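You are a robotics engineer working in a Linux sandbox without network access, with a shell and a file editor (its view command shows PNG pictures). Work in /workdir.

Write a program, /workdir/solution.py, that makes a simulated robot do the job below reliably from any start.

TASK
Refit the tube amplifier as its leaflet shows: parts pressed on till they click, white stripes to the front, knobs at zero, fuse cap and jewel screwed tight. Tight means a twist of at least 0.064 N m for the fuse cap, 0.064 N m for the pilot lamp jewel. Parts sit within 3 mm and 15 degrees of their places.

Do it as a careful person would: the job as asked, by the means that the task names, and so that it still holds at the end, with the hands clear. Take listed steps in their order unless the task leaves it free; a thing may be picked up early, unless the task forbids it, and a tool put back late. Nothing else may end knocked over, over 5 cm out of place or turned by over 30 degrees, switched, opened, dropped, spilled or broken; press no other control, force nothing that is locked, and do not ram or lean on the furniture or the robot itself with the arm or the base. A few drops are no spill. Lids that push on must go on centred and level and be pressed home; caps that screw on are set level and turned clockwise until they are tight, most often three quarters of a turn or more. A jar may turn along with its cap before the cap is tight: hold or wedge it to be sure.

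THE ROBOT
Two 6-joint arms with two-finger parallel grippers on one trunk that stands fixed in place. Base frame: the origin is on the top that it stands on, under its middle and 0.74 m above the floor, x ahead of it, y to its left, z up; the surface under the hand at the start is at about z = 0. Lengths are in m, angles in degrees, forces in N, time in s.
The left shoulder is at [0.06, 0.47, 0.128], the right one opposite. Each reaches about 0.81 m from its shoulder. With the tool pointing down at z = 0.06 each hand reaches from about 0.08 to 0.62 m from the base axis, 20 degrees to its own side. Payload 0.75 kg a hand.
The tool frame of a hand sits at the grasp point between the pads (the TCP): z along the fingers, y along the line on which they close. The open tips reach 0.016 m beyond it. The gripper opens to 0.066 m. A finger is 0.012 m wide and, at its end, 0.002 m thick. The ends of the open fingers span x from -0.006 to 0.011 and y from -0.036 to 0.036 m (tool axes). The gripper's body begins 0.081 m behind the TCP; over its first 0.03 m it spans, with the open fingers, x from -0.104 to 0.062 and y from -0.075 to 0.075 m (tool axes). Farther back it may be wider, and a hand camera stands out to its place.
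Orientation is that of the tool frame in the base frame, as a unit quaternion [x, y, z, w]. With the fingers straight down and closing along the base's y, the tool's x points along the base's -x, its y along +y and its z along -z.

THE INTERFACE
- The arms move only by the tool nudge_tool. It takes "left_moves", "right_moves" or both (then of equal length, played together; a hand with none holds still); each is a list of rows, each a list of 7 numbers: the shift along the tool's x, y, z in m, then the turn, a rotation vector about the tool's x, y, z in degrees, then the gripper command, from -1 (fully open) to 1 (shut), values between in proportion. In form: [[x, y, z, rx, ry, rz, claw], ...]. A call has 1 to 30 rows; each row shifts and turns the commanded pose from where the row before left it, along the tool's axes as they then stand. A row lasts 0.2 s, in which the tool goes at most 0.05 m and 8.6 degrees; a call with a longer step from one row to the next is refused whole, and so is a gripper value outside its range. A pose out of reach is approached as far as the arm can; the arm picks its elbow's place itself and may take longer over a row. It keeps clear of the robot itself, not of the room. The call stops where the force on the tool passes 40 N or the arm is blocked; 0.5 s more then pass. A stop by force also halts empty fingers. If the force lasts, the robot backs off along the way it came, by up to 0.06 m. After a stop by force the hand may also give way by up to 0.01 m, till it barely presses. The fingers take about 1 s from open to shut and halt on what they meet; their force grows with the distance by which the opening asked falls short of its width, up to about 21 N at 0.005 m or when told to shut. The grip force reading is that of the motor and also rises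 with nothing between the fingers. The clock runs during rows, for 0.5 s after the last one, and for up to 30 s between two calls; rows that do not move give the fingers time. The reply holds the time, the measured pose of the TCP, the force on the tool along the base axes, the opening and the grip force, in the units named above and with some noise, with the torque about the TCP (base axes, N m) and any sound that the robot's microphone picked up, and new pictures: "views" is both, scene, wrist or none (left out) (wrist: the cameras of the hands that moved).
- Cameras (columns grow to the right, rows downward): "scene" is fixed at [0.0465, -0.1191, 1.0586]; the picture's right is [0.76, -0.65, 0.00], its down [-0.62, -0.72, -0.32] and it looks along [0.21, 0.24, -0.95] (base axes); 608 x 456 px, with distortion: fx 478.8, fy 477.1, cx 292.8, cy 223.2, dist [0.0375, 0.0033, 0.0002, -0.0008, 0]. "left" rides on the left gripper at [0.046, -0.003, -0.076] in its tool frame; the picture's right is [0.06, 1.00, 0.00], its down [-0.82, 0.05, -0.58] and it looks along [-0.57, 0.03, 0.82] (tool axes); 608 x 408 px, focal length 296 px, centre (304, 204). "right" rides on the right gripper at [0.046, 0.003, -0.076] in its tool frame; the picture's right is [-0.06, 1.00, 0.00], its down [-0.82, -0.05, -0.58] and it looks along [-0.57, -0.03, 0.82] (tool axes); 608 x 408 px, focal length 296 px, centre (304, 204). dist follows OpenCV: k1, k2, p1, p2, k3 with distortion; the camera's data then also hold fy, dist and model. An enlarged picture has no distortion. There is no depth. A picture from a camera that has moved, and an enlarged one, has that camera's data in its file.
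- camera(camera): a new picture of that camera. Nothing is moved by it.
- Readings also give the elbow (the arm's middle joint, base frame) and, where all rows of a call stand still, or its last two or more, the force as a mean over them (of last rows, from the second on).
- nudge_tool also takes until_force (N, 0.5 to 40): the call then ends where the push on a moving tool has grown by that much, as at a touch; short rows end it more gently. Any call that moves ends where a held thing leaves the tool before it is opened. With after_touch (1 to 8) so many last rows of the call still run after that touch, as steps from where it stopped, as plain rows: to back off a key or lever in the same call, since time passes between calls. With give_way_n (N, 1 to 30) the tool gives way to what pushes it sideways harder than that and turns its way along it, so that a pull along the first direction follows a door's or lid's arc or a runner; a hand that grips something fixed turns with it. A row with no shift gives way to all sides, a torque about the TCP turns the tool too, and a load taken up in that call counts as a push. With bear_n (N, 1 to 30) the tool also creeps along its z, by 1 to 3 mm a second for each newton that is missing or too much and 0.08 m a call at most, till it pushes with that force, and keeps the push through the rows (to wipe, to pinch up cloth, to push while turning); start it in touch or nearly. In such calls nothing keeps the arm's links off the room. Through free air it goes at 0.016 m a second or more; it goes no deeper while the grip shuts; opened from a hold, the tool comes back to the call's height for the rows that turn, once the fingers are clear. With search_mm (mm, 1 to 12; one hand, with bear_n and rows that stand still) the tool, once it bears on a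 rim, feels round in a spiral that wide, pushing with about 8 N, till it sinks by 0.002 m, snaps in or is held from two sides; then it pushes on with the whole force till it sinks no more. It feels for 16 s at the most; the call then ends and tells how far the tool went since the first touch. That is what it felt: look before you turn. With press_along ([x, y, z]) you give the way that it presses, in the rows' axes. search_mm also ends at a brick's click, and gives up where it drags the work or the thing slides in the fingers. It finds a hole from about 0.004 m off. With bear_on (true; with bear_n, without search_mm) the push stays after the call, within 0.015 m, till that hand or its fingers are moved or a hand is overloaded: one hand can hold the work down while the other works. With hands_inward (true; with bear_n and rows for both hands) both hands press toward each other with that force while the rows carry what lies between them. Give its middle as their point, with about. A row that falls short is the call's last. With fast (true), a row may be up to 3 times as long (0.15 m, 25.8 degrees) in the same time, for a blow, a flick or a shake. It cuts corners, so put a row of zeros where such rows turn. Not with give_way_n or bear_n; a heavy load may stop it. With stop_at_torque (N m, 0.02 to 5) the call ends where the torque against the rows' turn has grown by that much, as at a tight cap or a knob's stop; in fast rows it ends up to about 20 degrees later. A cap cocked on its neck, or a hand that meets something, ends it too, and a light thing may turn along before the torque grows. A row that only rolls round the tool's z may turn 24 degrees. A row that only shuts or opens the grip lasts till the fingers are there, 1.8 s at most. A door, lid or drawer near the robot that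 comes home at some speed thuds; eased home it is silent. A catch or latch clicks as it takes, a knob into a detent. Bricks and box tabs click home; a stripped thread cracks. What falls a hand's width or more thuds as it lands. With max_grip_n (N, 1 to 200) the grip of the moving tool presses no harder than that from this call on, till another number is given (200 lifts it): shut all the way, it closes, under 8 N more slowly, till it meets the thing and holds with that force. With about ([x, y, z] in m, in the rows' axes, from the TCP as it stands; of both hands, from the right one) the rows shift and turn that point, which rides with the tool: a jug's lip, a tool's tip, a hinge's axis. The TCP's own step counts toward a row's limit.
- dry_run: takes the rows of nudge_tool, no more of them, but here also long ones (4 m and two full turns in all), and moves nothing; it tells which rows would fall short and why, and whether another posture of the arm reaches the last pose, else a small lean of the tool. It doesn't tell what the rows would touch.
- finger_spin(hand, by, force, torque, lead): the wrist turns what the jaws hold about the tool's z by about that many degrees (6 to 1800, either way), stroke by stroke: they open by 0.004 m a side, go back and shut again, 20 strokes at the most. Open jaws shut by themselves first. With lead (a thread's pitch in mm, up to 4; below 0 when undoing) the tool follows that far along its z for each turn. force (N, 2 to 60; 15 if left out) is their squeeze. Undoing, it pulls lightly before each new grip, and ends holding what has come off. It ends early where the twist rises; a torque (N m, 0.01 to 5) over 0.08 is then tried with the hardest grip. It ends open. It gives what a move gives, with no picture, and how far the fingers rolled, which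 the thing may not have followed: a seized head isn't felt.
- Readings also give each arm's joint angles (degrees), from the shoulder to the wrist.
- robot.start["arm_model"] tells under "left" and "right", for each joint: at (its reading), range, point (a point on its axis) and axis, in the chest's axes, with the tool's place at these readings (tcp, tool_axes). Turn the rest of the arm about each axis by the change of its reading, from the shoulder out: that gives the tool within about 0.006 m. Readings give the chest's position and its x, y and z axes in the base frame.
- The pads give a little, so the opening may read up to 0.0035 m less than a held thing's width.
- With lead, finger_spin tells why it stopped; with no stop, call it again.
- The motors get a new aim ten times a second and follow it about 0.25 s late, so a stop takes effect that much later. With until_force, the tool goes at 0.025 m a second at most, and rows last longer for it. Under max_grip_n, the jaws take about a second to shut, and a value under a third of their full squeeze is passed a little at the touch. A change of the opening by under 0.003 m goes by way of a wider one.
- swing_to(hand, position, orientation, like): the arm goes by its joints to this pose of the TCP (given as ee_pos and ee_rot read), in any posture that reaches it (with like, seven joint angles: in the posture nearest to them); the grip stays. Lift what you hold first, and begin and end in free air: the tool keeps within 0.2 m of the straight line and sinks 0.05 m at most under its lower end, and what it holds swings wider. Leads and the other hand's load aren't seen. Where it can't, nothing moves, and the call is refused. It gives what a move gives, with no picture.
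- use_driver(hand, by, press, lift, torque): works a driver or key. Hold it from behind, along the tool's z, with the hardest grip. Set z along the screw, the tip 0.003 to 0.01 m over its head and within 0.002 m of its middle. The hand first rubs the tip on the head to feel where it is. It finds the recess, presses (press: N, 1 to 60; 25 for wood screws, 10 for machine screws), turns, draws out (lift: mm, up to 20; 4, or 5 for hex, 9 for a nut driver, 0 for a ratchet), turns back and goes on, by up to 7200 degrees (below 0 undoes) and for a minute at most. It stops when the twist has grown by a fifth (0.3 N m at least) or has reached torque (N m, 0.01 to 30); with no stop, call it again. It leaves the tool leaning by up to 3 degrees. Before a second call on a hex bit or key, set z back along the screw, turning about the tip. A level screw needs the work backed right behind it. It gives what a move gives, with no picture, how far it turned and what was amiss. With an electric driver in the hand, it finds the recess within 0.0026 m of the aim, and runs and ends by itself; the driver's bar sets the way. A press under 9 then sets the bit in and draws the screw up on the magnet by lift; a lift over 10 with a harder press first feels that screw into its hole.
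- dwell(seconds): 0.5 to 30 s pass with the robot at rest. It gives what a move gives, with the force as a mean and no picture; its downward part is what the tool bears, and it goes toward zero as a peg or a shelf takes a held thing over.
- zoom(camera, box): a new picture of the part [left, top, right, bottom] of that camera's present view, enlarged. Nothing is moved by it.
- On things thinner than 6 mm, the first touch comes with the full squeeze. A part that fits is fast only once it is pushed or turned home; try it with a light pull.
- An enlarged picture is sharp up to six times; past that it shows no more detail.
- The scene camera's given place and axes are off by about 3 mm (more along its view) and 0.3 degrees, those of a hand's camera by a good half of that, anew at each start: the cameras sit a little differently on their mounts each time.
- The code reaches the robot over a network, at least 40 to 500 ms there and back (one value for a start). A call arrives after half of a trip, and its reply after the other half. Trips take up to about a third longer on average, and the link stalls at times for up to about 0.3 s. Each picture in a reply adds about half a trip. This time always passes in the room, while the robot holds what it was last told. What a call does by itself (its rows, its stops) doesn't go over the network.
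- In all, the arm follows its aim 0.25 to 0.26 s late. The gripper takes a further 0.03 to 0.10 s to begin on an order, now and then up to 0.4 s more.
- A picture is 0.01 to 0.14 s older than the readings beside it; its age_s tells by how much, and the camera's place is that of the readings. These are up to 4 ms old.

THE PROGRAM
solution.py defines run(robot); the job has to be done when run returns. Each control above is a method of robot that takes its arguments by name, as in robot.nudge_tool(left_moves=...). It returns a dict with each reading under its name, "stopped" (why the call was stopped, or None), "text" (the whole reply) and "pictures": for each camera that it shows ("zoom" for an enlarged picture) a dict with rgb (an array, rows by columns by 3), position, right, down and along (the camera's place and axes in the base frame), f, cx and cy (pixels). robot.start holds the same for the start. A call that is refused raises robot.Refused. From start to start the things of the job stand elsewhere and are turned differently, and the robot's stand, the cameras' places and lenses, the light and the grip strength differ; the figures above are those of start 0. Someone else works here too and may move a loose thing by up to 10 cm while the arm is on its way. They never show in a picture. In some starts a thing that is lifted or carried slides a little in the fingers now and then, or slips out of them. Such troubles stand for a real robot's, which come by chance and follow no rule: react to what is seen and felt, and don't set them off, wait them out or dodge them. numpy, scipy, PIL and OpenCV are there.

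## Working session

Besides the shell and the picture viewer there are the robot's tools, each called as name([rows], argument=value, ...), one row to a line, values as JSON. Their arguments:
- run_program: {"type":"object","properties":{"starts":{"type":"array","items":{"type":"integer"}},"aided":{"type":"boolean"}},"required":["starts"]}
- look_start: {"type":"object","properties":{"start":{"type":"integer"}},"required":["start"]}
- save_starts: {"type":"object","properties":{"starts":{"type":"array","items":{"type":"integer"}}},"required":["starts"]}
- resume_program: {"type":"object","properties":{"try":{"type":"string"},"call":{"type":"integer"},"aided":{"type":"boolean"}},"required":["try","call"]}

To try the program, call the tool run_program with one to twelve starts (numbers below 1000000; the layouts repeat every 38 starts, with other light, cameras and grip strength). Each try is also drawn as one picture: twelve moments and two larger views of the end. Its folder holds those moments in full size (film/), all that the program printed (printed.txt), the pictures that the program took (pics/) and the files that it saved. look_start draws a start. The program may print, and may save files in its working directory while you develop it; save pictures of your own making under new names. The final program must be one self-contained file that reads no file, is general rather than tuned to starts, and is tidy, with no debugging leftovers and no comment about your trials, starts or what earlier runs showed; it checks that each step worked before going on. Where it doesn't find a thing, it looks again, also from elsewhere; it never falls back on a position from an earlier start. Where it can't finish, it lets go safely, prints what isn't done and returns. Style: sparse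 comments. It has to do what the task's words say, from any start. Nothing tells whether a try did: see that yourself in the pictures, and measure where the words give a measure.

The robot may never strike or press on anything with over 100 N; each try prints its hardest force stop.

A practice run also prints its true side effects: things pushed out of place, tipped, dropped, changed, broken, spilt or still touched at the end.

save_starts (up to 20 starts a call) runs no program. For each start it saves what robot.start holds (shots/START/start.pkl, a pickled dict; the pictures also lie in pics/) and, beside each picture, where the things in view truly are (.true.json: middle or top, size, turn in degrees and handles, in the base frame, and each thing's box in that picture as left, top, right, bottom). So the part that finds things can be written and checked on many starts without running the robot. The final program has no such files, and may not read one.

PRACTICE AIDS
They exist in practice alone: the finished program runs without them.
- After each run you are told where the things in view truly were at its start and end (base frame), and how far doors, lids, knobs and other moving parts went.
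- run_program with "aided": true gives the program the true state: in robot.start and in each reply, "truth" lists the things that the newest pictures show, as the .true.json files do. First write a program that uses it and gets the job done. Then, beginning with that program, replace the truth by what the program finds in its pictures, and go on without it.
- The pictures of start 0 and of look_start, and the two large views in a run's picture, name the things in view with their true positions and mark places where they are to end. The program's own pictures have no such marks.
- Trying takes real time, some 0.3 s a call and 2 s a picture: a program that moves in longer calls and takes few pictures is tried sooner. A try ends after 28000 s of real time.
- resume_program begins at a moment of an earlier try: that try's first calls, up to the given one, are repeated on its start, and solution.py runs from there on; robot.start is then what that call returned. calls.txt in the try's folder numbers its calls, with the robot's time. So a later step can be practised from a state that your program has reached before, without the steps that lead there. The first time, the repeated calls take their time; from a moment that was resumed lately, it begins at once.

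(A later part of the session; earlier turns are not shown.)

```bash
cd /workdir && ls && wc -l src/*.py tmp/common.py tmp/e.py tools/*
```

```text
pics
runs
shots
solution.py
src
start0
tmp
tools
   122 src/a_geom.py
   183 src/b_print.py
    94 src/b_shape.py
    98 src/b_sight.py
   157 src/c_arm.py
    73 src/d_cell.py
    14 src/z_dev.py
    98 tmp/common.py
    28 tmp/e.py
   839 tools/amp.py
    48 tools/base.py
     2 tools/dev.sh
    13 tools/grid.py
    27 tools/layouts.py
     2 tools/mk.sh
   121 tools/pr.py
    31 tools/prof.py
    16 tools/sheet.py
    18 tools/stats.py
    26 tools/vis.py
  2010 total
```

```bash
cd /workdir && cat src/a_geom.py src/b_print.py src/b_shape.py
```

```text
from functools import lru_cache

import cv2
import numpy as np
from scipy.spatial.transform import Rotation as Rot

inv, norm, rad, deg = np.linalg.inv, np.linalg.norm, np.radians, np.degrees
UP = np.array([0., 0, 1])


def rx(a):
    c, s = np.cos(a), np.sin(a)
    return np.array([[1, 0, 0], [0, c, -s], [0, s, c]])


def ry(a):
    c, s = np.cos(a), np.sin(a)
    return np.array([[c, 0, s], [0, 1, 0], [-s, 0, c]])


def rz(a):
    c, s = np.cos(a), np.sin(a)
    return np.array([[c, -s, 0], [s, c, 0], [0, 0, 1]])


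def turn(v):
    return cv2.Rodrigues(np.array(v, float))[0]


def rotvec(R):
    v = np.array([R[2, 1] - R[1, 2], R[0, 2] - R[2, 0], R[1, 0] - R[0, 1]]) / 2
    s, c = norm(v), (np.trace(R) - 1) / 2
    if c < -.9:
        return Rot.from_matrix(R).as_rotvec()
    return v * np.arctan2(s, c) / s if s > 1e-12 else v


def pose(R=np.eye(3), p=(0, 0, 0)):
    T = np.eye(4)
    T[:3, :3], T[:3, 3] = R, p
    return T


def shifted(T, x):
    return pose(turn(x[:3]) @ T[:3, :3], T[:3, 3] + x[3:])


def moved(T, d):
    return pose(T[:3, :3], T[:3, 3] + d)


def gap(A, B):
    return np.r_[rotvec(A[:3, :3] @ B[:3, :3].T), A[:3, 3] - B[:3, 3]]


def apply(T, X):
    return np.asarray(X) @ T[:3, :3].T + T[:3, 3]


def unit(v):
    return v / norm(v, axis=-1, keepdims=True)


def wrap(a):
    return (a + np.pi) % (2 * np.pi) - np.pi


def jacobian(f, x, h=1e-6):
    r = f(x)
    return r, np.stack([(f(x + h * e) - r) / h for e in np.eye(len(x))], 1)


def downward(yaw=0., pitch=0.):
    """Tool pointing down; a positive pitch swings the fingers away from the camera's side."""
    return rz(yaw) @ ry(np.pi - pitch)


# ---------------------------------------------------------------- arm geometry

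LIMITS = rad([[-175, -104, 2, -175, -105, -175], [175, 70, 178, 175, 126, 175]])
UPPER, FORE, HAND = np.array([.0596, 0, .3]), .3, .1998


def shoulder(sign):
    return np.array([.06, -.47 * sign, .128])


def chain(sign, q):
    """Tool pose, elbow, wrist and the joint axes."""
    A = rz(sign * q[0]) @ ry(q[1])
    B = A @ ry(q[2])
    C = B @ rz(sign * q[3]) @ ry(q[4])
    elbow = shoulder(sign) + A @ UPPER
    wrist = elbow + FORE * B[:, 2]
    axes = np.array([sign * UP, A[:, 1], A[:, 1], sign * B[:, 2], C[:, 1], sign * C[:, 2]])
    return pose(C @ rz(sign * q[5]), wrist + HAND * C[:, 2]), elbow, wrist, axes


def solve(sign, T, margin=rad(3)):
    """Joint angles for a tool pose, or None."""
    w = T[:3, 3] - HAND * T[:3, 2] - shoulder(sign)
    waist, upper, bend = np.arctan2(w[1], w[0]), norm(UPPER), np.arctan2(UPPER[0], UPPER[2])
    c = (w @ w - upper ** 2 - FORE ** 2) / (2 * upper * FORE)
    if abs(c) > .995:
        return None
    e = np.arccos(c)
    lift = np.arctan2(norm(w[:2]), w[2]) - np.arctan2(FORE * np.sin(e), upper + FORE * c) - bend
    M = (rz(waist) @ ry(lift + e + bend)).T @ T[:3, :3]
    q = np.array([sign * waist, lift, e + bend, sign * np.arctan2(M[1, 2], M[0, 2]),
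                  np.arccos(np.clip(M[2, 2], -1, 1)), sign * np.arctan2(M[2, 1], -M[2, 0])])
    ok = (q > LIMITS[0] + margin).all() and (q < LIMITS[1] - margin).all()
    return q if ok and q[4] > rad(15) and abs(q[3]) < rad(115) else None


def weight_torque(sign, q):
    T, elbow, wrist, axes = chain(sign, q)
    base = shoulder(sign)
    hand = .7 * apply(T, [-.01, 0, -.12])
    fore = .35 * (elbow + wrist)
    upper = .8 * (.3 * base + .7 * elbow)
    lever = np.array([0 * base, hand + fore + upper - 2.2 * base, hand + fore - 1.4 * elbow] + [hand - .7 * wrist] * 3)
    return 9.8 * (lever[:, 0] * axes[:, 1] - lever[:, 1] * axes[:, 0])


# ---------------------------------------------------------------- pictures

def lookup(image, U):
    flat = np.resize(U.astype(np.float32), (-(-U[..., 0].size // 1024), 1024, 2))
    out = cv2.remap(image, flat, None, cv2.INTER_LINEAR, borderMode=cv2.BORDER_REPLICATE)
    return out.reshape(-1, *image.shape[2:])[:U[..., 0].size].reshape(*U.shape[:-1], *image.shape[2:])


class View:
    """A picture with its camera; T is the camera's pose in the frame being worked in."""

    def __init__(self, pic, T, q=None):
        self.rgb, self.T, self.q = np.ascontiguousarray(pic['rgb'], np.uint8), T, q
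        self.K = np.array([[pic['f'], 0, pic['cx'] - .5], [0, pic['f'], pic['cy'] - .5], [0, 0, 1]])
        self.floor = np.float32(.08 * np.percentile(self.grey[::4, ::4], 85) + 1)

    @property
    def grey(self):
        return cv2.transform(self.rgb.astype(np.float32), np.full((1, 3), 1 / 3))

    @lru_cache(12)
    def layer(self, level):
        return cv2.GaussianBlur(cv2.log(self.rgb + self.floor), (0, 0), 2 ** (level / 2))

    def sample(self, U, blur):
        """Logarithm of the colour at these pixels."""
        return lookup(self.layer(round(2 * np.log2(max(blur, .6)))), U)

    def project(self, X, T=None):
        T = self.T if T is None else T
        c = (np.asarray(X) - T[:3, 3]) @ T[:3, :3]
        return c[..., :2] / np.maximum(c[..., 2:], 1e-3) * self.K[0, 0] + self.K[:2, 2]

    def rays(self, U):
        U = (np.asarray(U) - self.K[:2, 2]) / self.K[0, 0]
        return unit(np.concatenate([U, np.ones_like(U[..., :1])], -1) @ self.T[:3, :3].T)

    def inside(self, U, margin=1):
        return ((U >= margin) & (U <= np.array(self.rgb.shape[1::-1]) - 1 - margin)).all(-1)


def reported(pic):
    return pose(Rot.from_matrix(np.array([pic['right'], pic['down'], pic['along']]).T).as_matrix(), pic['position'])


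def vertex(y):
    return .5 * (y[0] - y[2]) / np.minimum(y[0] - 2 * y[1] + y[2], -1e-9)


# ---------------------------------------------------------------- the chassis and its print

DECK = .056
DIALS, FRONT_ROW = [-125, -84, -43, -2, 39], 66
WORDS = [('POWER', -112.3, -28.3, 7.73), ('POWER', -52.3, -28.3, 7.73), ('RECTIFIER', 7.8, -28.35, 6.63),
         ('PREAMP', -112.2, 31.55, 7.3), ('PREAMP', -57.15, 31.55, 7.3), ('PREAMP', -2.1, 31.5, 7.3),
         ('FILTER', 57.7, 39.5, 7.58), ('FILTER', 115.6, 39.5, 7.58), ('GAIN', -125.1, 88.55, 7.2),
         ('BASS', -84.2, 88.55, 7.2), ('MIDDLE', -43.25, 88.55, 7.44), ('TREBLE', -2.3, 88.55, 7.44),
         ('VOLUME', 38.75, 88.4, 7.11), ('PILOT', 82.65, 88.4, 7.2), ('FUSE 2', 121.15, 88.45, 6.96)]
ARROWS = [(-112, -35.1), (-52, -35.1), (8, -35.1), (57.9, 32.75), (115.8, 32.75)]
ADVANCE = dict(zip('ABCDEFGILMNOPRSTUVW 012', [.722, .722, .722, .722, .667, .611, .778, .278, .611, .833, .722, .778,
                                               .667, .722, .667, .611, .722, .667, .944, .278, .556, .556, .556]))


def on_deck(u, v, h=0):
    """Chassis frame (m) from millimetres to the right, to the front and up from the deck's middle."""
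    return np.array([-v, -u, h]) / 1000


def lettering(text, em):
    out = np.zeros((round(.7 * em), round(sum(ADVANCE[c] for c in text) * em)), np.float32)
    x = 0
    for c in text:
        if c != ' ':
            glyph = cv2.putText(np.zeros((200, 200), np.uint8), c, (30, 160), cv2.FONT_HERSHEY_SIMPLEX, 5, 255, 25)
            a, b, w, h = cv2.boundingRect(glyph)
            i = round(x + em * (.01 if c in 'ATVW' else .04 if c in 'COGS012' else .067))
            j = round(x + em * (ADVANCE[c] - (.067 if c in 'IMNU' else .01 if c in 'ATVW' else .035)))
            out[:, i:j] = cv2.resize(glyph[b:b + h, a:a + w], (j - i, len(out)), interpolation=cv2.INTER_AREA) / 255
        x += ADVANCE[c] * em
    return out


class Print:
    """The white print on the deck, used to tell where a camera is."""
    U, V = 180, 125

    def __init__(self):
        s = 12
        sheet = np.zeros((2 * self.V * s, 2 * self.U * s), np.float32)

        def fill(points):
            cv2.fillConvexPoly(sheet, np.int32(np.round(((np.array(points) + [self.U, self.V]) * s - .5) * 16)), 1., shift=4)

        def write(text, u, v, em):
            w = lettering(text, em * s)
            x, y = round((u + self.U) * s - w.shape[1] / 2), round((v + self.V) * s - w.shape[0] / 2)
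            sheet[y:y + w.shape[0], x:x + w.shape[1]] = w
            return w.shape[1] / s

        self.large, self.small = [], []
        for text, u, v, em in WORDS:
            w = write(text, u, v, em)
            self.large.append((u, v, w / 2 + 1, 4))
            self.small += [(u + k * w / 4, v, w / 4 + .5, 3.8) for k in (-1, 1)]
        for u, v in ARROWS:
            fill([(u, v - 2.9), (u + 3.3, v + 2.7), (u - 3.3, v + 2.7)])
            self.small.append((u, v + .8, 5, 3))
        for u in DIALS:
            write('0', u - 14, 79.9, 6.9)
            write('10', u + 13.2, 79.9, 5.7)
            for k in range(-5, 6):
                d = np.array([np.sin(rad(27 * k)), -np.cos(rad(27 * k))])
                n, c, r = d[::-1] * [.45, -.45], np.array([u, FRONT_ROW + .05]), 14.5 if k % 5 else 15.6
                fill([c + 12.2 * d + n, c + r * d + n, c + r * d - n, c + 12.2 * d - n])
            self.large += [(u, 53, 13, 4.5), (u, 79.3, 17, 4.8)]
            self.small += [(u, 53.2, 8, 3.8), (u - 12.7, 64, 3.3, 8.5), (u + 12.7, 64, 3.3, 8.5),
                           (u - 12.4, 78.7, 4.8, 5), (u + 12.4, 78.7, 5, 5)]
        self.sheets = {k: cv2.GaussianBlur(cv2.resize(sheet, None, fx=k / s, fy=k / s, interpolation=cv2.INTER_AREA),
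                                           (0, 0), max(.7, .45 * k)) for k in (1, 2, 4)}

    @staticmethod
    def flatten(view, T, s, U, V):
        A = np.array([[0, -1 / s, V - .5 / s], [-1 / s, 0, U - .5 / s], [0, 0, 1000]]) / 1000
        H = view.K @ inv(T)[:3][:, [0, 1, 3]] @ A
        return cv2.warpPerspective(view.grey, H, (2 * U * s, 2 * V * s), flags=cv2.WARP_INVERSE_MAP | cv2.INTER_CUBIC), H

    def match(self, view, T, s, patches, reach, least):
        flat, H = self.flatten(view, T, s, self.U, self.V)
        r, X, U = int(np.ceil(reach * s)), [], []
        for u, v, a, b in patches:
            x0, x1, y0, y1 = [round(t * s) for t in (u - a + self.U, u + a + self.U, v - b + self.V, v + b + self.V)]
            h = H @ np.array([[x0, x1, x0, x1], [y0, y0, y1, y1], [1, 1, 1, 1]])
            if h[2].min() <= 0 or not view.inside((h[:2] / h[2]).T).all():
                continue
            m = cv2.matchTemplate(flat[y0 - r:y1 + r, x0 - r:x1 + r], self.sheets[s][y0:y1, x0:x1], cv2.TM_CCOEFF_NORMED)
            _, score, _, (j, k) = cv2.minMaxLoc(m)
            if score > least and 0 < j < 2 * r and 0 < k < 2 * r:
                c = np.array([x0 + x1 - 1, y0 + y1 - 1]) / 2
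                h = H @ np.r_[c + [j - r + vertex(m[k, j - 1:j + 2]), k - r + vertex(m[k - 1:k + 2, j])], 1]
                U.append(h[:2] / h[2])
                X.append(on_deck((c[0] + .5) / s - self.U, (c[1] + .5) / s - self.V))
        return np.array(X), np.array(U)

    def locate(self, view, guess, rough=False, doubt=None):
        """The camera's pose in the chassis frame with its covariance, or None."""
        stages = [(1, self.large, 16, .6, 1.5), (2, self.large, 6, .6, .7)] if rough else [(2, self.large, 5, .7, .5)]
        sigma = np.repeat(doubt or ([.05, .01] if rough else [.006, .002]), 3)
        T = guess
        for s, patches, reach, least, noise in stages + [(2, self.small, 2.5, .7, .3), (4, self.small, 1, .75, .12)]:
            X, U = self.match(view, T, s, patches, reach, least)
            if len(X) < (3 if patches is self.large else 5):
                if rough or patches is self.small:
                    return None
                continue
            noise *= (view.K[0, 0] / 296) ** .8
            for scale in (32, 16, 8, 4, 2, 2, 2):
                r, J = jacobian(lambda x: (view.project(X, shifted(T, x)) - U).ravel() / noise, np.zeros(6))
                miss = norm(r.reshape(-1, 2), axis=1)
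                w = np.repeat((1 + (miss / scale) ** 2) ** -2, 2)
                A = J.T @ (J * w[:, None])
                T = shifted(T, -np.linalg.solve(A + np.diag(sigma ** -2), J.T @ (w * r) + gap(T, guess) / sigma ** 2))
        good = (miss < 3).sum()
        if good < max(10 if rough else 5, .65 * len(miss)):
            return None
        return T, inv(A + np.diag(sigma ** -2) / 100), good

    def search(self, view):
        """Rough pose of the chassis in the view's frame."""
        def band(im):
            im = cv2.GaussianBlur(im, (0, 0), 2)
            return cv2.resize(im - cv2.GaussianBlur(im, (0, 0), 6), None, fx=.5, fy=.5, interpolation=cv2.INTER_AREA)

        marks, found, light = band(self.sheets[1][25:-25, 25:-25]), [], view.grey.mean()
        for yaw in range(-42, 43, 3):
            C = pose(rz(rad(yaw)), [.36, .03, DECK])
            flat = self.flatten(view, inv(C) @ view.T, 1, 340, 270)[0]
            ground = cv2.morphologyEx(flat, cv2.MORPH_OPEN, np.ones((5, 5)))
            thin = np.clip((flat - ground) / (np.abs(ground) + .12 * light), 0, .6)
            _, score, _, (j, k) = cv2.minMaxLoc(cv2.matchTemplate(band(thin), marks, cv2.TM_CCORR))
            found.append((score, C @ pose(p=on_deck(2 * j + 155 - 340, 2 * k + 100 - 270))))
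        return [C for _, C in sorted(found, key=lambda t: -t[0])[:4]]


# ---------------------------------------------------------------- shapes of the parts

# Colours as logarithms of the ratio to the bench's red, green and blue.
TINTS = dict(bench=(0, 0, 0), glass=(-.1, -.06, .04), steel=(-.12, -.1, -.04), lid=(-.05, .2, .55), hole=(-1.5, -1.3, -1.),
             dot=(-.7, -.45, -.05), black=(-1.5, -1.4, -1.2), sheen=(-1.1, -.85, -.45), cream=(.25, .42, .55),
             shade=(-.15, -.05, 0), red=(0, -1.6, -1.1), brass=(-.1, -.3, -1.), gold=(0, -.05, -.6),
             brown=(-.75, -1.3, -1.5), mica=(-.2, 0, .25), chrome=(-.8, -.6, -.3), plate=(-1., -.85, -.55),
             label=(.05, .15, .25), neck=(-.55, -.8, -.75), dusk=(-.9, -.8, -.6), rack=(-.35, -.55, -.55), rim=(-.5, -.9, -.95), stem=(-1.1, -.95, -.7))


class Shape:
    """A solid of revolution, from profiles that run upward: radius and height (mm), tint of the face that ends there."""

    def __init__(self, *profiles):
        faces = [(a[0], a[1], b[0], b[1] + .01 * (a[1] == b[1]), b[2]) for p in profiles for a, b in zip(p, p[1:])]
        self.profiles = profiles
        self.faces = np.array([f[:4] for f in faces], float)
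        self.names = np.array([f[4] for f in faces] + ['bench'])
        self.tints = np.array([TINTS[n] for n in self.names], np.float32)
        self.rings = np.array([a[:2] for p in profiles for a in p if a[0] > .5 and p[-1][2] != 'plate'], float)
        self.height, self.radius = self.rings[:, 1].max() / 1000, self.rings[:, 0].max() / 1000
        self.cache = {}

    def cast(self, eye, rays):
        """The face that each ray shows (-1 for none) and the distance to the first opaque one."""
        r0, h0, r1, h1 = self.faces.T
        k, d = (r1 - r0) / (h1 - h0), rays[:, :, None]
        r = r0 + k * (eye[2] - h0)
        a = d[:, 0] ** 2 + d[:, 1] ** 2 - (k * d[:, 2]) ** 2
        b = eye[0] * d[:, 0] + eye[1] * d[:, 1] - r * k * d[:, 2]
        square = b * b - a * (eye[0] ** 2 + eye[1] ** 2 - r * r)
        t = (np.array([-1, 1])[:, None, None] * np.sqrt(np.abs(square)) - b) / a
        s = (eye[2] + t * d[:, 2] - h0) / (h1 - h0)
        t = np.where((square > 0) & (s >= 0) & (s <= 1), t, np.inf).min(0)
        ranked = t + 1e4 * (self.names[:-1] == 'glass')
        return np.where(np.isfinite(t.min(1)), ranked.argmin(1), -1), ranked.min(1)

    def edges(self, eye, spacing):
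        """Points on the edges seen from an eye at [x, 0, z]: places, normals, faces on either side."""
        key = (round(eye[0] * 500), round(eye[2] * 500), round(spacing * 1e4))
        if key not in self.cache:
            eye, spacing = np.array([2. * key[0] + .01, 0, 2 * key[1]]), key[2] / 10
            X, D = [], []
            for r, h in self.rings:
                n = max(8, int(6.3 * r / spacing))
                a = (np.arange(n) + .5) * 2 * np.pi / n
                X.append(np.c_[r * np.cos(a), r * np.sin(a), h + 0 * a])
                D.append(np.c_[-np.sin(a), np.cos(a), 0 * a])
            for (r0, h0, r1, h1), name in zip(self.faces, self.names):
                c = (r0 + (r1 - r0) / (h1 - h0) * (eye[2] - h0)) / eye[0]
                if abs(c) < 1 and name != 'plate':
                    n = max(1, int(np.hypot(r1 - r0, h1 - h0) * np.hypot(eye[0], 30) / norm(eye) / spacing))
                    for s in np.sqrt(1 - c * c) * np.array([-1, 1]):
                        a, b = np.array([r0 * c, r0 * s, h0]), np.array([r1 * c, r1 * s, h1])
                        X.append(a + (b - a) * ((np.arange(n) + .5) / n)[:, None])
                        D.append(np.tile(b - a, (n, 1)))
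            run = np.concatenate([np.full(len(x), i) for i, x in enumerate(X)])
            X, D = np.concatenate(X), np.concatenate(D)
            N = unit(np.cross(X - eye, D))
            (a, near), (b, far) = (self.cast(eye, unit(X + e * N - eye)) for e in (-.03, .03))
            depth = norm(X - eye, axis=1)
            seen = (np.minimum(near, far) > depth - 2) & (self.names[a] != self.names[b])
            self.cache[key] = X[seen] / 1000, N[seen], a[seen], b[seen], run[seen]
        return self.cache[key]


PEG = [(0, 0), (4, 0, 'black'), (4, 14, 'black')]
SHAPES = dict(
    power=Shape(PEG + [(16.15, 14, 'brown'), (16.15, 33.3, 'brown'), (14.7, 33.3, 'rim'), (0, 33.3, 'neck')],
                [(7, 42), (7, 79.5, 'plate')], [(0, 80.5), (12.05, 80.5, 'mica')],
                [(11.5, 89.4), (8.3, 95.5, 'chrome'), (0, 98, 'chrome')],
                [(14.7, 33.3), (14.7, 91.5, 'glass'), (12.2, 96.7, 'glass'), (6, 100, 'glass'), (0, 101, 'glass')]),
    rectifier=Shape(PEG + [(16.15, 14, 'black'), (16.15, 33, 'black'), (14.5, 33, 'sheen'), (0, 33, 'dusk')],
                    [(6, 42), (6, 70, 'plate')], [(0, 71), (12.05, 71, 'mica')],
                    [(11.5, 80), (8.4, 86, 'chrome'), (0, 88.5, 'chrome')],
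                    [(14.5, 33), (19, 54, 'glass'), (14.3, 73, 'glass'), (13, 85, 'glass'), (7, 91, 'glass'), (0, 92, 'glass')]),
    capacitor=Shape(PEG + [(16, 14, 'black'), (16, 22, 'black'), (17.4, 22, 'steel'), (17.4, 74.5, 'steel'),
                           (15.9, 76, 'steel'), (6, 76, 'lid'), (0, 76, 'dot')]),
    preamp=Shape([(0, 16), (9.65, 16, 'mica')], [(6.5, 18), (6.5, 34.4, 'plate')], [(0, 35.4), (9.65, 35.4, 'mica')],
                 [(9.45, 42.2), (7, 47.7, 'chrome'), (0, 50.5, 'chrome')],
                 [(9.7, 7), (10.9, 9, 'glass'), (10.9, 45.5, 'glass'), (7, 51, 'glass'), (1.3, 53, 'glass'), (1.1, 57, 'glass')]),
    shield=Shape([(14.05, 0), (14.05, 63.3, 'steel'), (4.95, 63.3, 'lid'), (0, 63.3, 'hole')]),
    bulb=Shape([(4, 0), (4.55, .8, 'brass'), (4.55, 10, 'brass'), (1.25, 10, 'gold'), (.6, 18.3, 'stem'), (0, 18.3, 'stem')],
               [(6.2, 10), (6.2, 23, 'glass'), (4, 26.6, 'glass'), (0, 28, 'glass')]),
    fuse=Shape([(3.2, 0), (3.2, 6, 'steel'), (0, 6, 'dot')], [(3.2, 26), (3.2, 31.5, 'steel'), (2.65, 32, 'steel'), (0, 32, 'lid')],
               [(2.85, 6), (2.85, 26, 'glass')]),
    jewel=Shape([(11.6, 0), (11.6, 4, 'steel'), (11.9, 15.8, 'steel'), (10.4, 15.8, 'mica'), (10.4, 22.4, 'red'),
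                 (7.6, 27.6, 'red'), (3.8, 29.6, 'red'), (0, 30, 'red')]),
    cap=Shape([(11.2, 0), (11.2, 8.8, 'black'), (11.75, 8.8, 'black'), (11.75, 27.5, 'black'), (0, 27.5, 'sheen')]),
    knob=Shape([(11.3, 0), (11.3, 2.3, 'shade'), (10.3, 2.3, 'shade'), (10.25, 19.1, 'shade'), (0, 19.1, 'cream')]))
RACKED = dict(fuse=Shape([(0, 16), (3.7, 16, 'hole')], *SHAPES['fuse'].profiles[1:]),
              preamp=Shape([(0, 7), (7, 7, 'dusk')], *SHAPES['preamp'].profiles))
```

```bash
cd /workdir && cat src/b_sight.py src/c_arm.py src/d_cell.py src/z_dev.py
```

```text
def facing(P, view):
    eye = apply(inv(P), view.T[:3, 3])
    return P @ pose(rz(np.arctan2(eye[1], eye[0]))), np.array([norm(eye[:2]), 0, eye[2]])


def agreement(seen, expected, blind):
    """How well colour steps across edges bear out the expected ones; blind edges may step either way."""
    size = np.sqrt((seen * seen).sum(-1))
    return np.where(blind, size, (seen * unit(expected + 1e-6)).sum(-1)) / (size + .18) - .35 * blind


class Outline:
    """The edges that a part at a pose should show in a view."""

    def __init__(self, view, shape, P, width, ground, lowest):
        F, eye = facing(P, view)
        X, N, a, b, _ = shape.edges(eye, min(1.5 * width, shape.radius / 3.5))
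        self.view, self.X = view, apply(F, X)
        self.U = view.project(self.X)
        self.normal = unit(view.project(self.X + 1e-4 * N @ F[:3, :3].T) - self.U)
        self.scale = view.K[0, 0] / norm(self.X.mean(0) - view.T[:3, 3])
        self.width = max(width * self.scale, 1.)
        clear = np.isin(shape.names, ('bench', 'glass'))
        tints = shape.tints + np.float32(TINTS[ground or 'bench']) * (clear | (shape.names == 'steel'))[:, None]
        self.expected = tints[b] - tints[a]
        strength = norm(self.expected, axis=1)
        self.blind = (strength < .3) | ((clear[a] | clear[b]) & (ground is None))
        self.weight = np.where(clear[a] & clear[b], .2, np.clip(strength, .4, 1)) * view.inside(self.U) * (X[:, 2] >= lowest)

    def motion(self, P, axes):
        """Pixels that each point moves for each of these twists about the pose."""
        arm = self.X - P[:3, 3]
        return np.stack([(self.view.project(self.X + 1e-4 * (np.cross(a[:3], arm) + a[3:])) - self.U) / 1e-4 for a in axes], -1)

    def score(self, shifts):
        U, n = self.U + shifts, self.normal * self.width
        seen = self.view.sample(U + n, .6 * self.width) - self.view.sample(U - n, .6 * self.width)
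        return agreement(seen, self.expected, self.blind) @ self.weight


def fit(views, shape, P, axes, ground=None, lowest=0., finest=.0003):
    """Move a pose along these twists (each as long as its doubt) until the part's edges meet the pictures'."""
    axes, x = np.array(axes, float), np.zeros(len(axes))
    widths = [w for w in (.0024, .0012, .0006, .0003) if finest <= w <= max(shape.radius / 3.5, .0006)]
    for level, width in enumerate(widths + widths[-1:]):
        Q = shifted(P, x @ axes)
        outlines = [Outline(v, shape, Q, width, ground, lowest) for v in views]
        total = sum(o.weight.sum() for o in outlines)
        if total < 3:
            return P, 0.
        moves = [o.motion(Q, axes) for o in outlines]
        J = np.concatenate([np.einsum('nik,ni->nk', m, o.normal) * np.sqrt(o.weight / total)[:, None] / o.width
                            for m, o in zip(moves, outlines)])
        values, basis = np.linalg.eigh(J.T @ J)
        step = np.minimum((.2 if level == len(widths) else .5) / np.sqrt(np.abs(values) + 1e-9), .6)
        reach = np.ceil(1.6 / step).astype(int) if level == 0 else np.full(len(x), 3 if len(x) < 4 else 2)
        grid = np.stack(np.meshgrid(*[np.arange(-n, n + 1) * s for n, s in zip(reach, step)]), -1).reshape(-1, len(x)) @ basis.T
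        grid = grid[norm(grid + x, axis=1) < (1.7 if level == 0 else 2.5)]
        score = np.concatenate([sum(o.score(np.einsum('nik,mk->mni', m, g)) for m, o in zip(moves, outlines))
                                for g in np.array_split(grid, len(grid) // 2000 + 1)]) / total
        rank = score - .012 * ((grid + x) ** 2).sum(1)
        near = np.exp((rank - rank.max()) / (.008 if level == len(widths) else 1e-6))
        x = x + near @ grid / near.sum()
    return shifted(P, x @ axes), float(score[rank.argmax()])


MARKS = dict(power=[((16.2, 17), (16.2, 31), 3, 1)], rectifier=[((16.2, 17), (16.2, 31), 3, 1)],
             capacitor=[((7.5, 76), (14.5, 76), 3, 0), ((17.5, 30), (17.5, 68), 3, 0)], knob=[((3.5, 19.1), (9, 19.1), 1.6, -1)])


def find_mark(views, kind, P):
    """The pose turned so that its x points at the stripe or pointer, and how clear that is."""
    angles, total = np.arange(360) * np.pi / 180, np.zeros(360)
    out = np.c_[np.cos(angles), np.sin(angles), 0 * angles]
    side = np.cross(UP, out)
    for view in views:
        eye = apply(inv(P), view.T[:3, 3])
        for low, high, width, polarity in MARKS[kind]:
            r, h = np.linspace(low, high, 9).T / 1000
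            X = r[:, None, None] * out + h[:, None, None] * UP
            blur = .25e-3 * width * view.K[0, 0] / norm(eye - X.mean((0, 1)))
            U = [view.project(apply(P, X + k * width / 1000 * side)) for k in (-1.1, 0, 1.1)]
            left, middle, right = (view.sample(u, blur) for u in U)
            if polarity:
                ridge = np.minimum(polarity * (middle - left).mean(-1), polarity * (middle - right).mean(-1))
            else:
                ridge = np.sqrt(np.maximum(((middle - left) * (middle - right)).mean(-1), 0)) * 2
            ridge = np.percentile(np.clip(ridge, 0, None) * view.inside(U[1]), 35, axis=0)
            if low[0] == high[0]:
                ridge *= np.clip((unit(eye[:2] - r[0] * out[:, :2]) * out[:, :2]).sum(1) * 5 - (.5 if polarity else 2), 0, 1)
            total += ridge
    best = total.argmax()
    off = wrap(angles - angles[best])
    near = np.abs(off) < rad(14)
    weight = near * np.maximum(total - total[best] / 2, 1e-9)
    return P @ pose(rz(angles[best] + weight @ off / weight.sum())), total[best] - total[np.abs(off) > rad(25)].max()


# ---------------------------------------------------------------- the arms

# Unknowns of an arm: joint offsets, turn and shift of its camera, sag of the joints under weight.
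SPREAD = np.r_[.015, .015, .02, .03, .03, .04, [.003] * 3, [.002] * 3, 1e-6, .002, .004, .004, .006, 1e-6]
GIVE = rad([.5, .112, .17, 1., .55, 2.4])
SLACK, LOADED_SLACK = rad([.15, .18, .33, .12, .17, .19]), rad([0, .095, 0, 0, 0, 0])


class Arm:
    def __init__(self, robot, side):
        self.robot, self.side, self.sign = robot, side, 1 if side == 'right' else -1
        self.errors = np.zeros(len(SPREAD))
        self.claw, self.bias = -1., np.zeros(6)
        self.read(robot.start)
        self.aim = chain(self.sign, self.q - self.droop(self.q))[0]
        self.mount = inv(self.reading) @ reported(robot.start['pictures'][side])

    def read(self, reply):
        get = lambda key: np.array(reply[f'{self.side}_{key}'])
        self.reply, self.width, self.force = reply, float(get('width')), get('wrist_force')
        told, T = rad(np.delete(get('joint angles'), 2)), pose(Rot.from_quat(get('ee_rot')).as_matrix(), get('ee_pos'))

        def misfit(q):
            F, elbow = chain(self.sign, q)[:2]
            return np.r_[(q - told) / .0005, gap(F, T) / np.repeat([.0006, .0001], 3), (elbow - get('elbow')) / .0002]

        r, J = jacobian(misfit, told)
        self.q = told - np.linalg.lstsq(J, r, rcond=None)[0]
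        self.reading = chain(self.sign, self.q)[0]

    def tool(self, q=None, errors=None):
        """True tool pose at these joint readings."""
        q, e = self.q if q is None else q, self.errors if errors is None else errors
        return chain(self.sign, q + e[:6] + e[12:] * weight_torque(self.sign, q))[0]

    def eye(self, errors=None):
        return shifted(self.mount, (self.errors if errors is None else errors)[6:12])

    def joints(self, T, margin=rad(3)):
        """Joint readings that give this true tool pose, or None."""
        q = solve(self.sign, T, -rad(8))
        if q is not None:
            q = q - self.errors[:6] - self.errors[12:] * weight_torque(self.sign, q)
            if (q > LIMITS[0] + margin).all() and (q < LIMITS[1] - margin).all() and q[2] > rad(17):
                return q

    def nearest(self, T, q):
        for _ in range(3):
            r, J = jacobian(lambda x: gap(chain(self.sign, x)[0], T), q)
            q = q - np.linalg.solve(J.T @ J + 1e-7 * np.eye(6), J.T @ r)
        return q

    def view(self, pic):
        q = self.nearest(reported(pic) @ inv(self.mount), self.q)
        return View(pic, self.tool(q) @ self.eye(), q)

    def look(self):
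        return self.view(self.robot.camera(camera=self.side)['pictures'][self.side])

    def zoom(self, points, margin=.1):
        """An enlarged picture of these points (given in the camera's frame)."""
        U = points[:, :2] / np.maximum(points[:, 2:], 1e-3) * self.lens['f'] + [self.lens['cx'], self.lens['cy']]
        size = np.array(self.lens['rgb'].shape[1::-1])
        half = size / 2 * np.clip((np.ptp(U, axis=0) * (1 + margin) / size).max(), 1 / 6, .98)
        middle = np.clip((U.min(0) + U.max(0)) / 2, half, size - half)
        box = [int(v) for v in np.r_[middle - half, middle + half]]
        return self.view(self.robot.zoom(camera=self.side, box=box)['pictures']['zoom'])

    @property
    def lens(self):
        return self.robot.start['pictures'][self.side]

    def send(self, aims, **options):
        """Run through these aims (poses as the motors read them), a row each."""
        for i in range(0, len(aims), 30):
            rows, last = [], self.aim
            for T in aims[i:i + 30]:
                D = inv(last) @ T
                rows.append([*map(float, D[:3, 3]), *map(float, deg(rotvec(D[:3, :3]))), float(self.claw)])
                last = T
            self.aim = last
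            self.read(self.robot.nudge_tool(**{self.side + '_moves': rows}, **options))
            if self.reply['stopped']:
                self.aim = self.reading
                return False
        return True

    def droop(self, q):
        return weight_torque(self.sign, q) * GIVE

    def slack(self, q):
        return SLACK + LOADED_SLACK * np.abs(weight_torque(self.sign, q))

    def between(self, a, b, step):
        """Poses from joint angles a to b, a row apart."""
        d = gap(chain(self.sign, b)[0], chain(self.sign, a)[0])
        n = int(max(norm(d[3:]) / step, np.abs(b - a).max() / rad(8))) + 1
        while True:
            leg = [chain(self.sign, a + (b - a) * k / n)[0] for k in range(n + 1)]
            steps = np.array([gap(y, x) for x, y in zip(leg, leg[1:])])
            if norm(steps[:, 3:], axis=1).max() < .048 and norm(steps[:, :3], axis=1).max() < rad(8.4):
                return leg[1:]
            n += 1

    def follow(self, path, step=.035, rest=0, free=True, push=0., **options):
        """Move through these joint readings, leading each joint by its friction."""
        aims, last, aimed = [], self.q, self.nearest(self.aim, self.q)
        start, lead, run = self.q, aimed - self.q + self.droop(self.q) - self.bias, np.zeros(6)
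        for q in path:
            d = q - last
            going = np.abs(d) > rad(.02)
            run = np.where(going, np.where(d * run > 0, run + d, d), run)
            turned = np.where(going, np.sign(d) * self.slack(q), lead)
            if (np.abs(turned - lead) > self.slack(q)).any():
                aimed, before = aimed + (turned - lead) * .8, aimed
                aims += self.between(before, aimed, .035)
            lead, last, before = turned, q, aimed
            aimed = q + lead + self.bias - self.droop(q)
            aims += self.between(before, aimed, step)
        if push:
            J = jacobian(lambda x: chain(self.sign, x)[0][2, 3:], last)[1][0]
            aims += self.between(aimed, aimed - GIVE * J * push, .003)
        done = self.send(aims + aims[-1:] * rest, **options)
        if done and free:
            slid = (np.abs(run) > rad(.15)) & (np.abs(self.q - start) > rad(.08)) | (run != 0) & (np.abs(run) < rad(1))
            self.bias = self.bias + np.where(slid, .3, 0) * (last - self.q)
            offset = aimed - self.q + self.droop(self.q)
            self.bias = np.clip(self.bias, offset - 1.5 * self.slack(last), offset + 1.5 * self.slack(last))
        return done

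    def line(self, T, step=.01, start=None, **options):
        """Move the tool straight to this true pose."""
        start = self.tool() if start is None else start
        d = gap(T, start)
        n = int(max(norm(d[3:]) / .02, norm(d[:3]) / rad(8))) + 1
        return self.follow([self.joints(shifted(start, d * k / n), -rad(2)) for k in range(1, n + 1)], step, **options)

    def settle(self, T, tip, within):
        """Bring a point of the tool over its place in this pose; what is left is taken up in the wrist."""
        goal = apply(T, tip)
        for _ in range(7):
            miss, J = jacobian(lambda x: apply(self.tool(x), tip) - goal, self.q)
            if norm(miss[:2]) < within and abs(miss[2]) < .003:
                return True
            if norm(miss[:2]) > .003 or abs(miss[2]) > .003 or norm(gap(self.tool(), T)[:2]) > rad(1.2):
                self.line(T, .003, rest=1)
            else:
                d = -np.linalg.lstsq(J[:2, 3:5], miss[:2], rcond=None)[0]
                d *= np.abs(d) * norm(J[:2, 3:5], axis=0) > .6 * within
                self.follow([self.q + np.r_[0, 0, 0, d, 0]], .003, rest=1)
        return False

    def grip(self, opening, **options):
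        self.claw = float(np.clip(1 - 2 * opening / .066, -1, 1))
        self.send([self.aim], **options)


class Cell:
    """Both arms and the chassis, fitted to the pictures of its print."""

    def __init__(self, robot):
        self.robot, self.print = robot, Print()
        self.arms = [Arm(robot, 'left'), Arm(robot, 'right')]
        self.chassis, self.sightings = None, []

    def sight(self, arm, view, rough=False):
        guesses = self.print.search(view) if self.chassis is None else [self.chassis]
        if rough and self.chassis is not None:
            guesses = guesses + self.print.search(view)
        for C in guesses:
            found = self.print.locate(view, inv(C) @ view.T, rough)
            if found:
                T, cov, _ = found
                whiten = np.linalg.cholesky(inv(4 * cov + np.diag(np.repeat([.001, .0003], 3) ** 2))).T
                self.sightings.append((arm, view.q, T, whiten))
                if self.chassis is None:
                    C = view.T @ inv(T)
                    self.chassis = pose(rz(np.arctan2(C[1, 0], C[0, 0])), [*C[:2, 3], DECK])
                return T

    def calibrate(self):
        spread = np.r_[1, 1, 1, SPREAD, SPREAD]
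        C = self.chassis
        x = np.r_[C[:2, 3], np.arctan2(C[1, 0], C[0, 0]), self.arms[0].errors, self.arms[1].errors]
        n = len(SPREAD)
        for _ in range(3):
            A, b = np.diag(spread ** -2), x / spread ** 2
            for arm, q, T, whiten in self.sightings:
                k = np.r_[0:3, 3 + n * self.arms.index(arm) + np.arange(n)]
                r, J = jacobian(lambda y: whiten @ gap(
                    inv(pose(rz(y[2]), [*y[:2], DECK])) @ arm.tool(q, y[3:]) @ arm.eye(y[3:]), T), x[k])
                w = 1 / (1 + r @ r / 25) if _ else 1
                A[np.ix_(k, k)] += w * J.T @ J
                b[k] += w * J.T @ r
            x = x - np.linalg.solve(A, b)
        self.chassis = pose(rz(x[2]), [*x[:2], DECK])
        self.arms[0].errors, self.arms[1].errors = x[3:3 + n], x[3 + n:]
        self.cov = inv(A)

    def parked(self, arm):
        return rad([10, -30, 110, 0, 85, 10])

    def learn(self):
        for arm in self.arms:
            arm.follow([self.parked(arm)])
        for arm in self.arms:
            s = -arm.sign
            for i, (yaw, pitch, dist, slant, x, y) in enumerate([(0, 10, .3, 25, 0, 0), (-60, 20, .24, 25, 0, .04), (-100, -5, .24, 20, -.03, .06),
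                                                   (-50, -20, .22, 5, -.03, .06), (20, 25, .24, 40, -.02, .04), (-30, 45, .26, 60, -.02, .02),
                                                   (-70, 5, .19, 15, -.04, .09), (10, -5, .19, 10, -.05, .09)]):
                C = pose(p=[.35, .03, DECK]) if self.chassis is None else self.chassis
                target = apply(C, [x, s * y, 0])
                R = downward(rad(yaw * s), rad(pitch))
                eye = target - dist * rz(rad(yaw * s)) @ [np.sin(rad(slant)), 0, -np.cos(rad(slant))]
                p = eye - R @ arm.mount[:3, 3]
                p[2] = max(p[2], .17)
                for k in range(30):
                    q = arm.joints(pose(R, p))
                    if q is not None:
                        break
                    p[:2] += .01 * unit(shoulder(arm.sign)[:2] - p[:2])
                else:
                    continue
                arm.follow([q], rest=4)
                T = self.sight(arm, arm.look(), True)
                if T is not None:
                    self.calibrate()
            arm.follow([self.parked(arm)])


import pickle, sys, os, time
np.set_printoptions(precision=2, suppress=True, linewidth=200)
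LOGF = None
def log(*a):
    global LOGF
    if LOGF is None: LOGF = open('dev.txt', 'w')
    print(*a, file=LOGF, flush=True)
def keep(name, view, **k):
    cv2.imwrite(name + '.png', view.rgb[..., ::-1].astype(np.uint8))
    pickle.dump(dict(K=view.K, T=view.T, q=view.q, **k), open(name + '.pkl', 'wb'))
def save_cell(c, name='cell.pkl'):
    pickle.dump((c.chassis, [(a.errors, a.mount, a.aim, a.claw, a.bias) for a in c.arms], [(c.arms.index(s[0]),) + s[1:] for s in c.sightings]), open(name, 'wb'))
```

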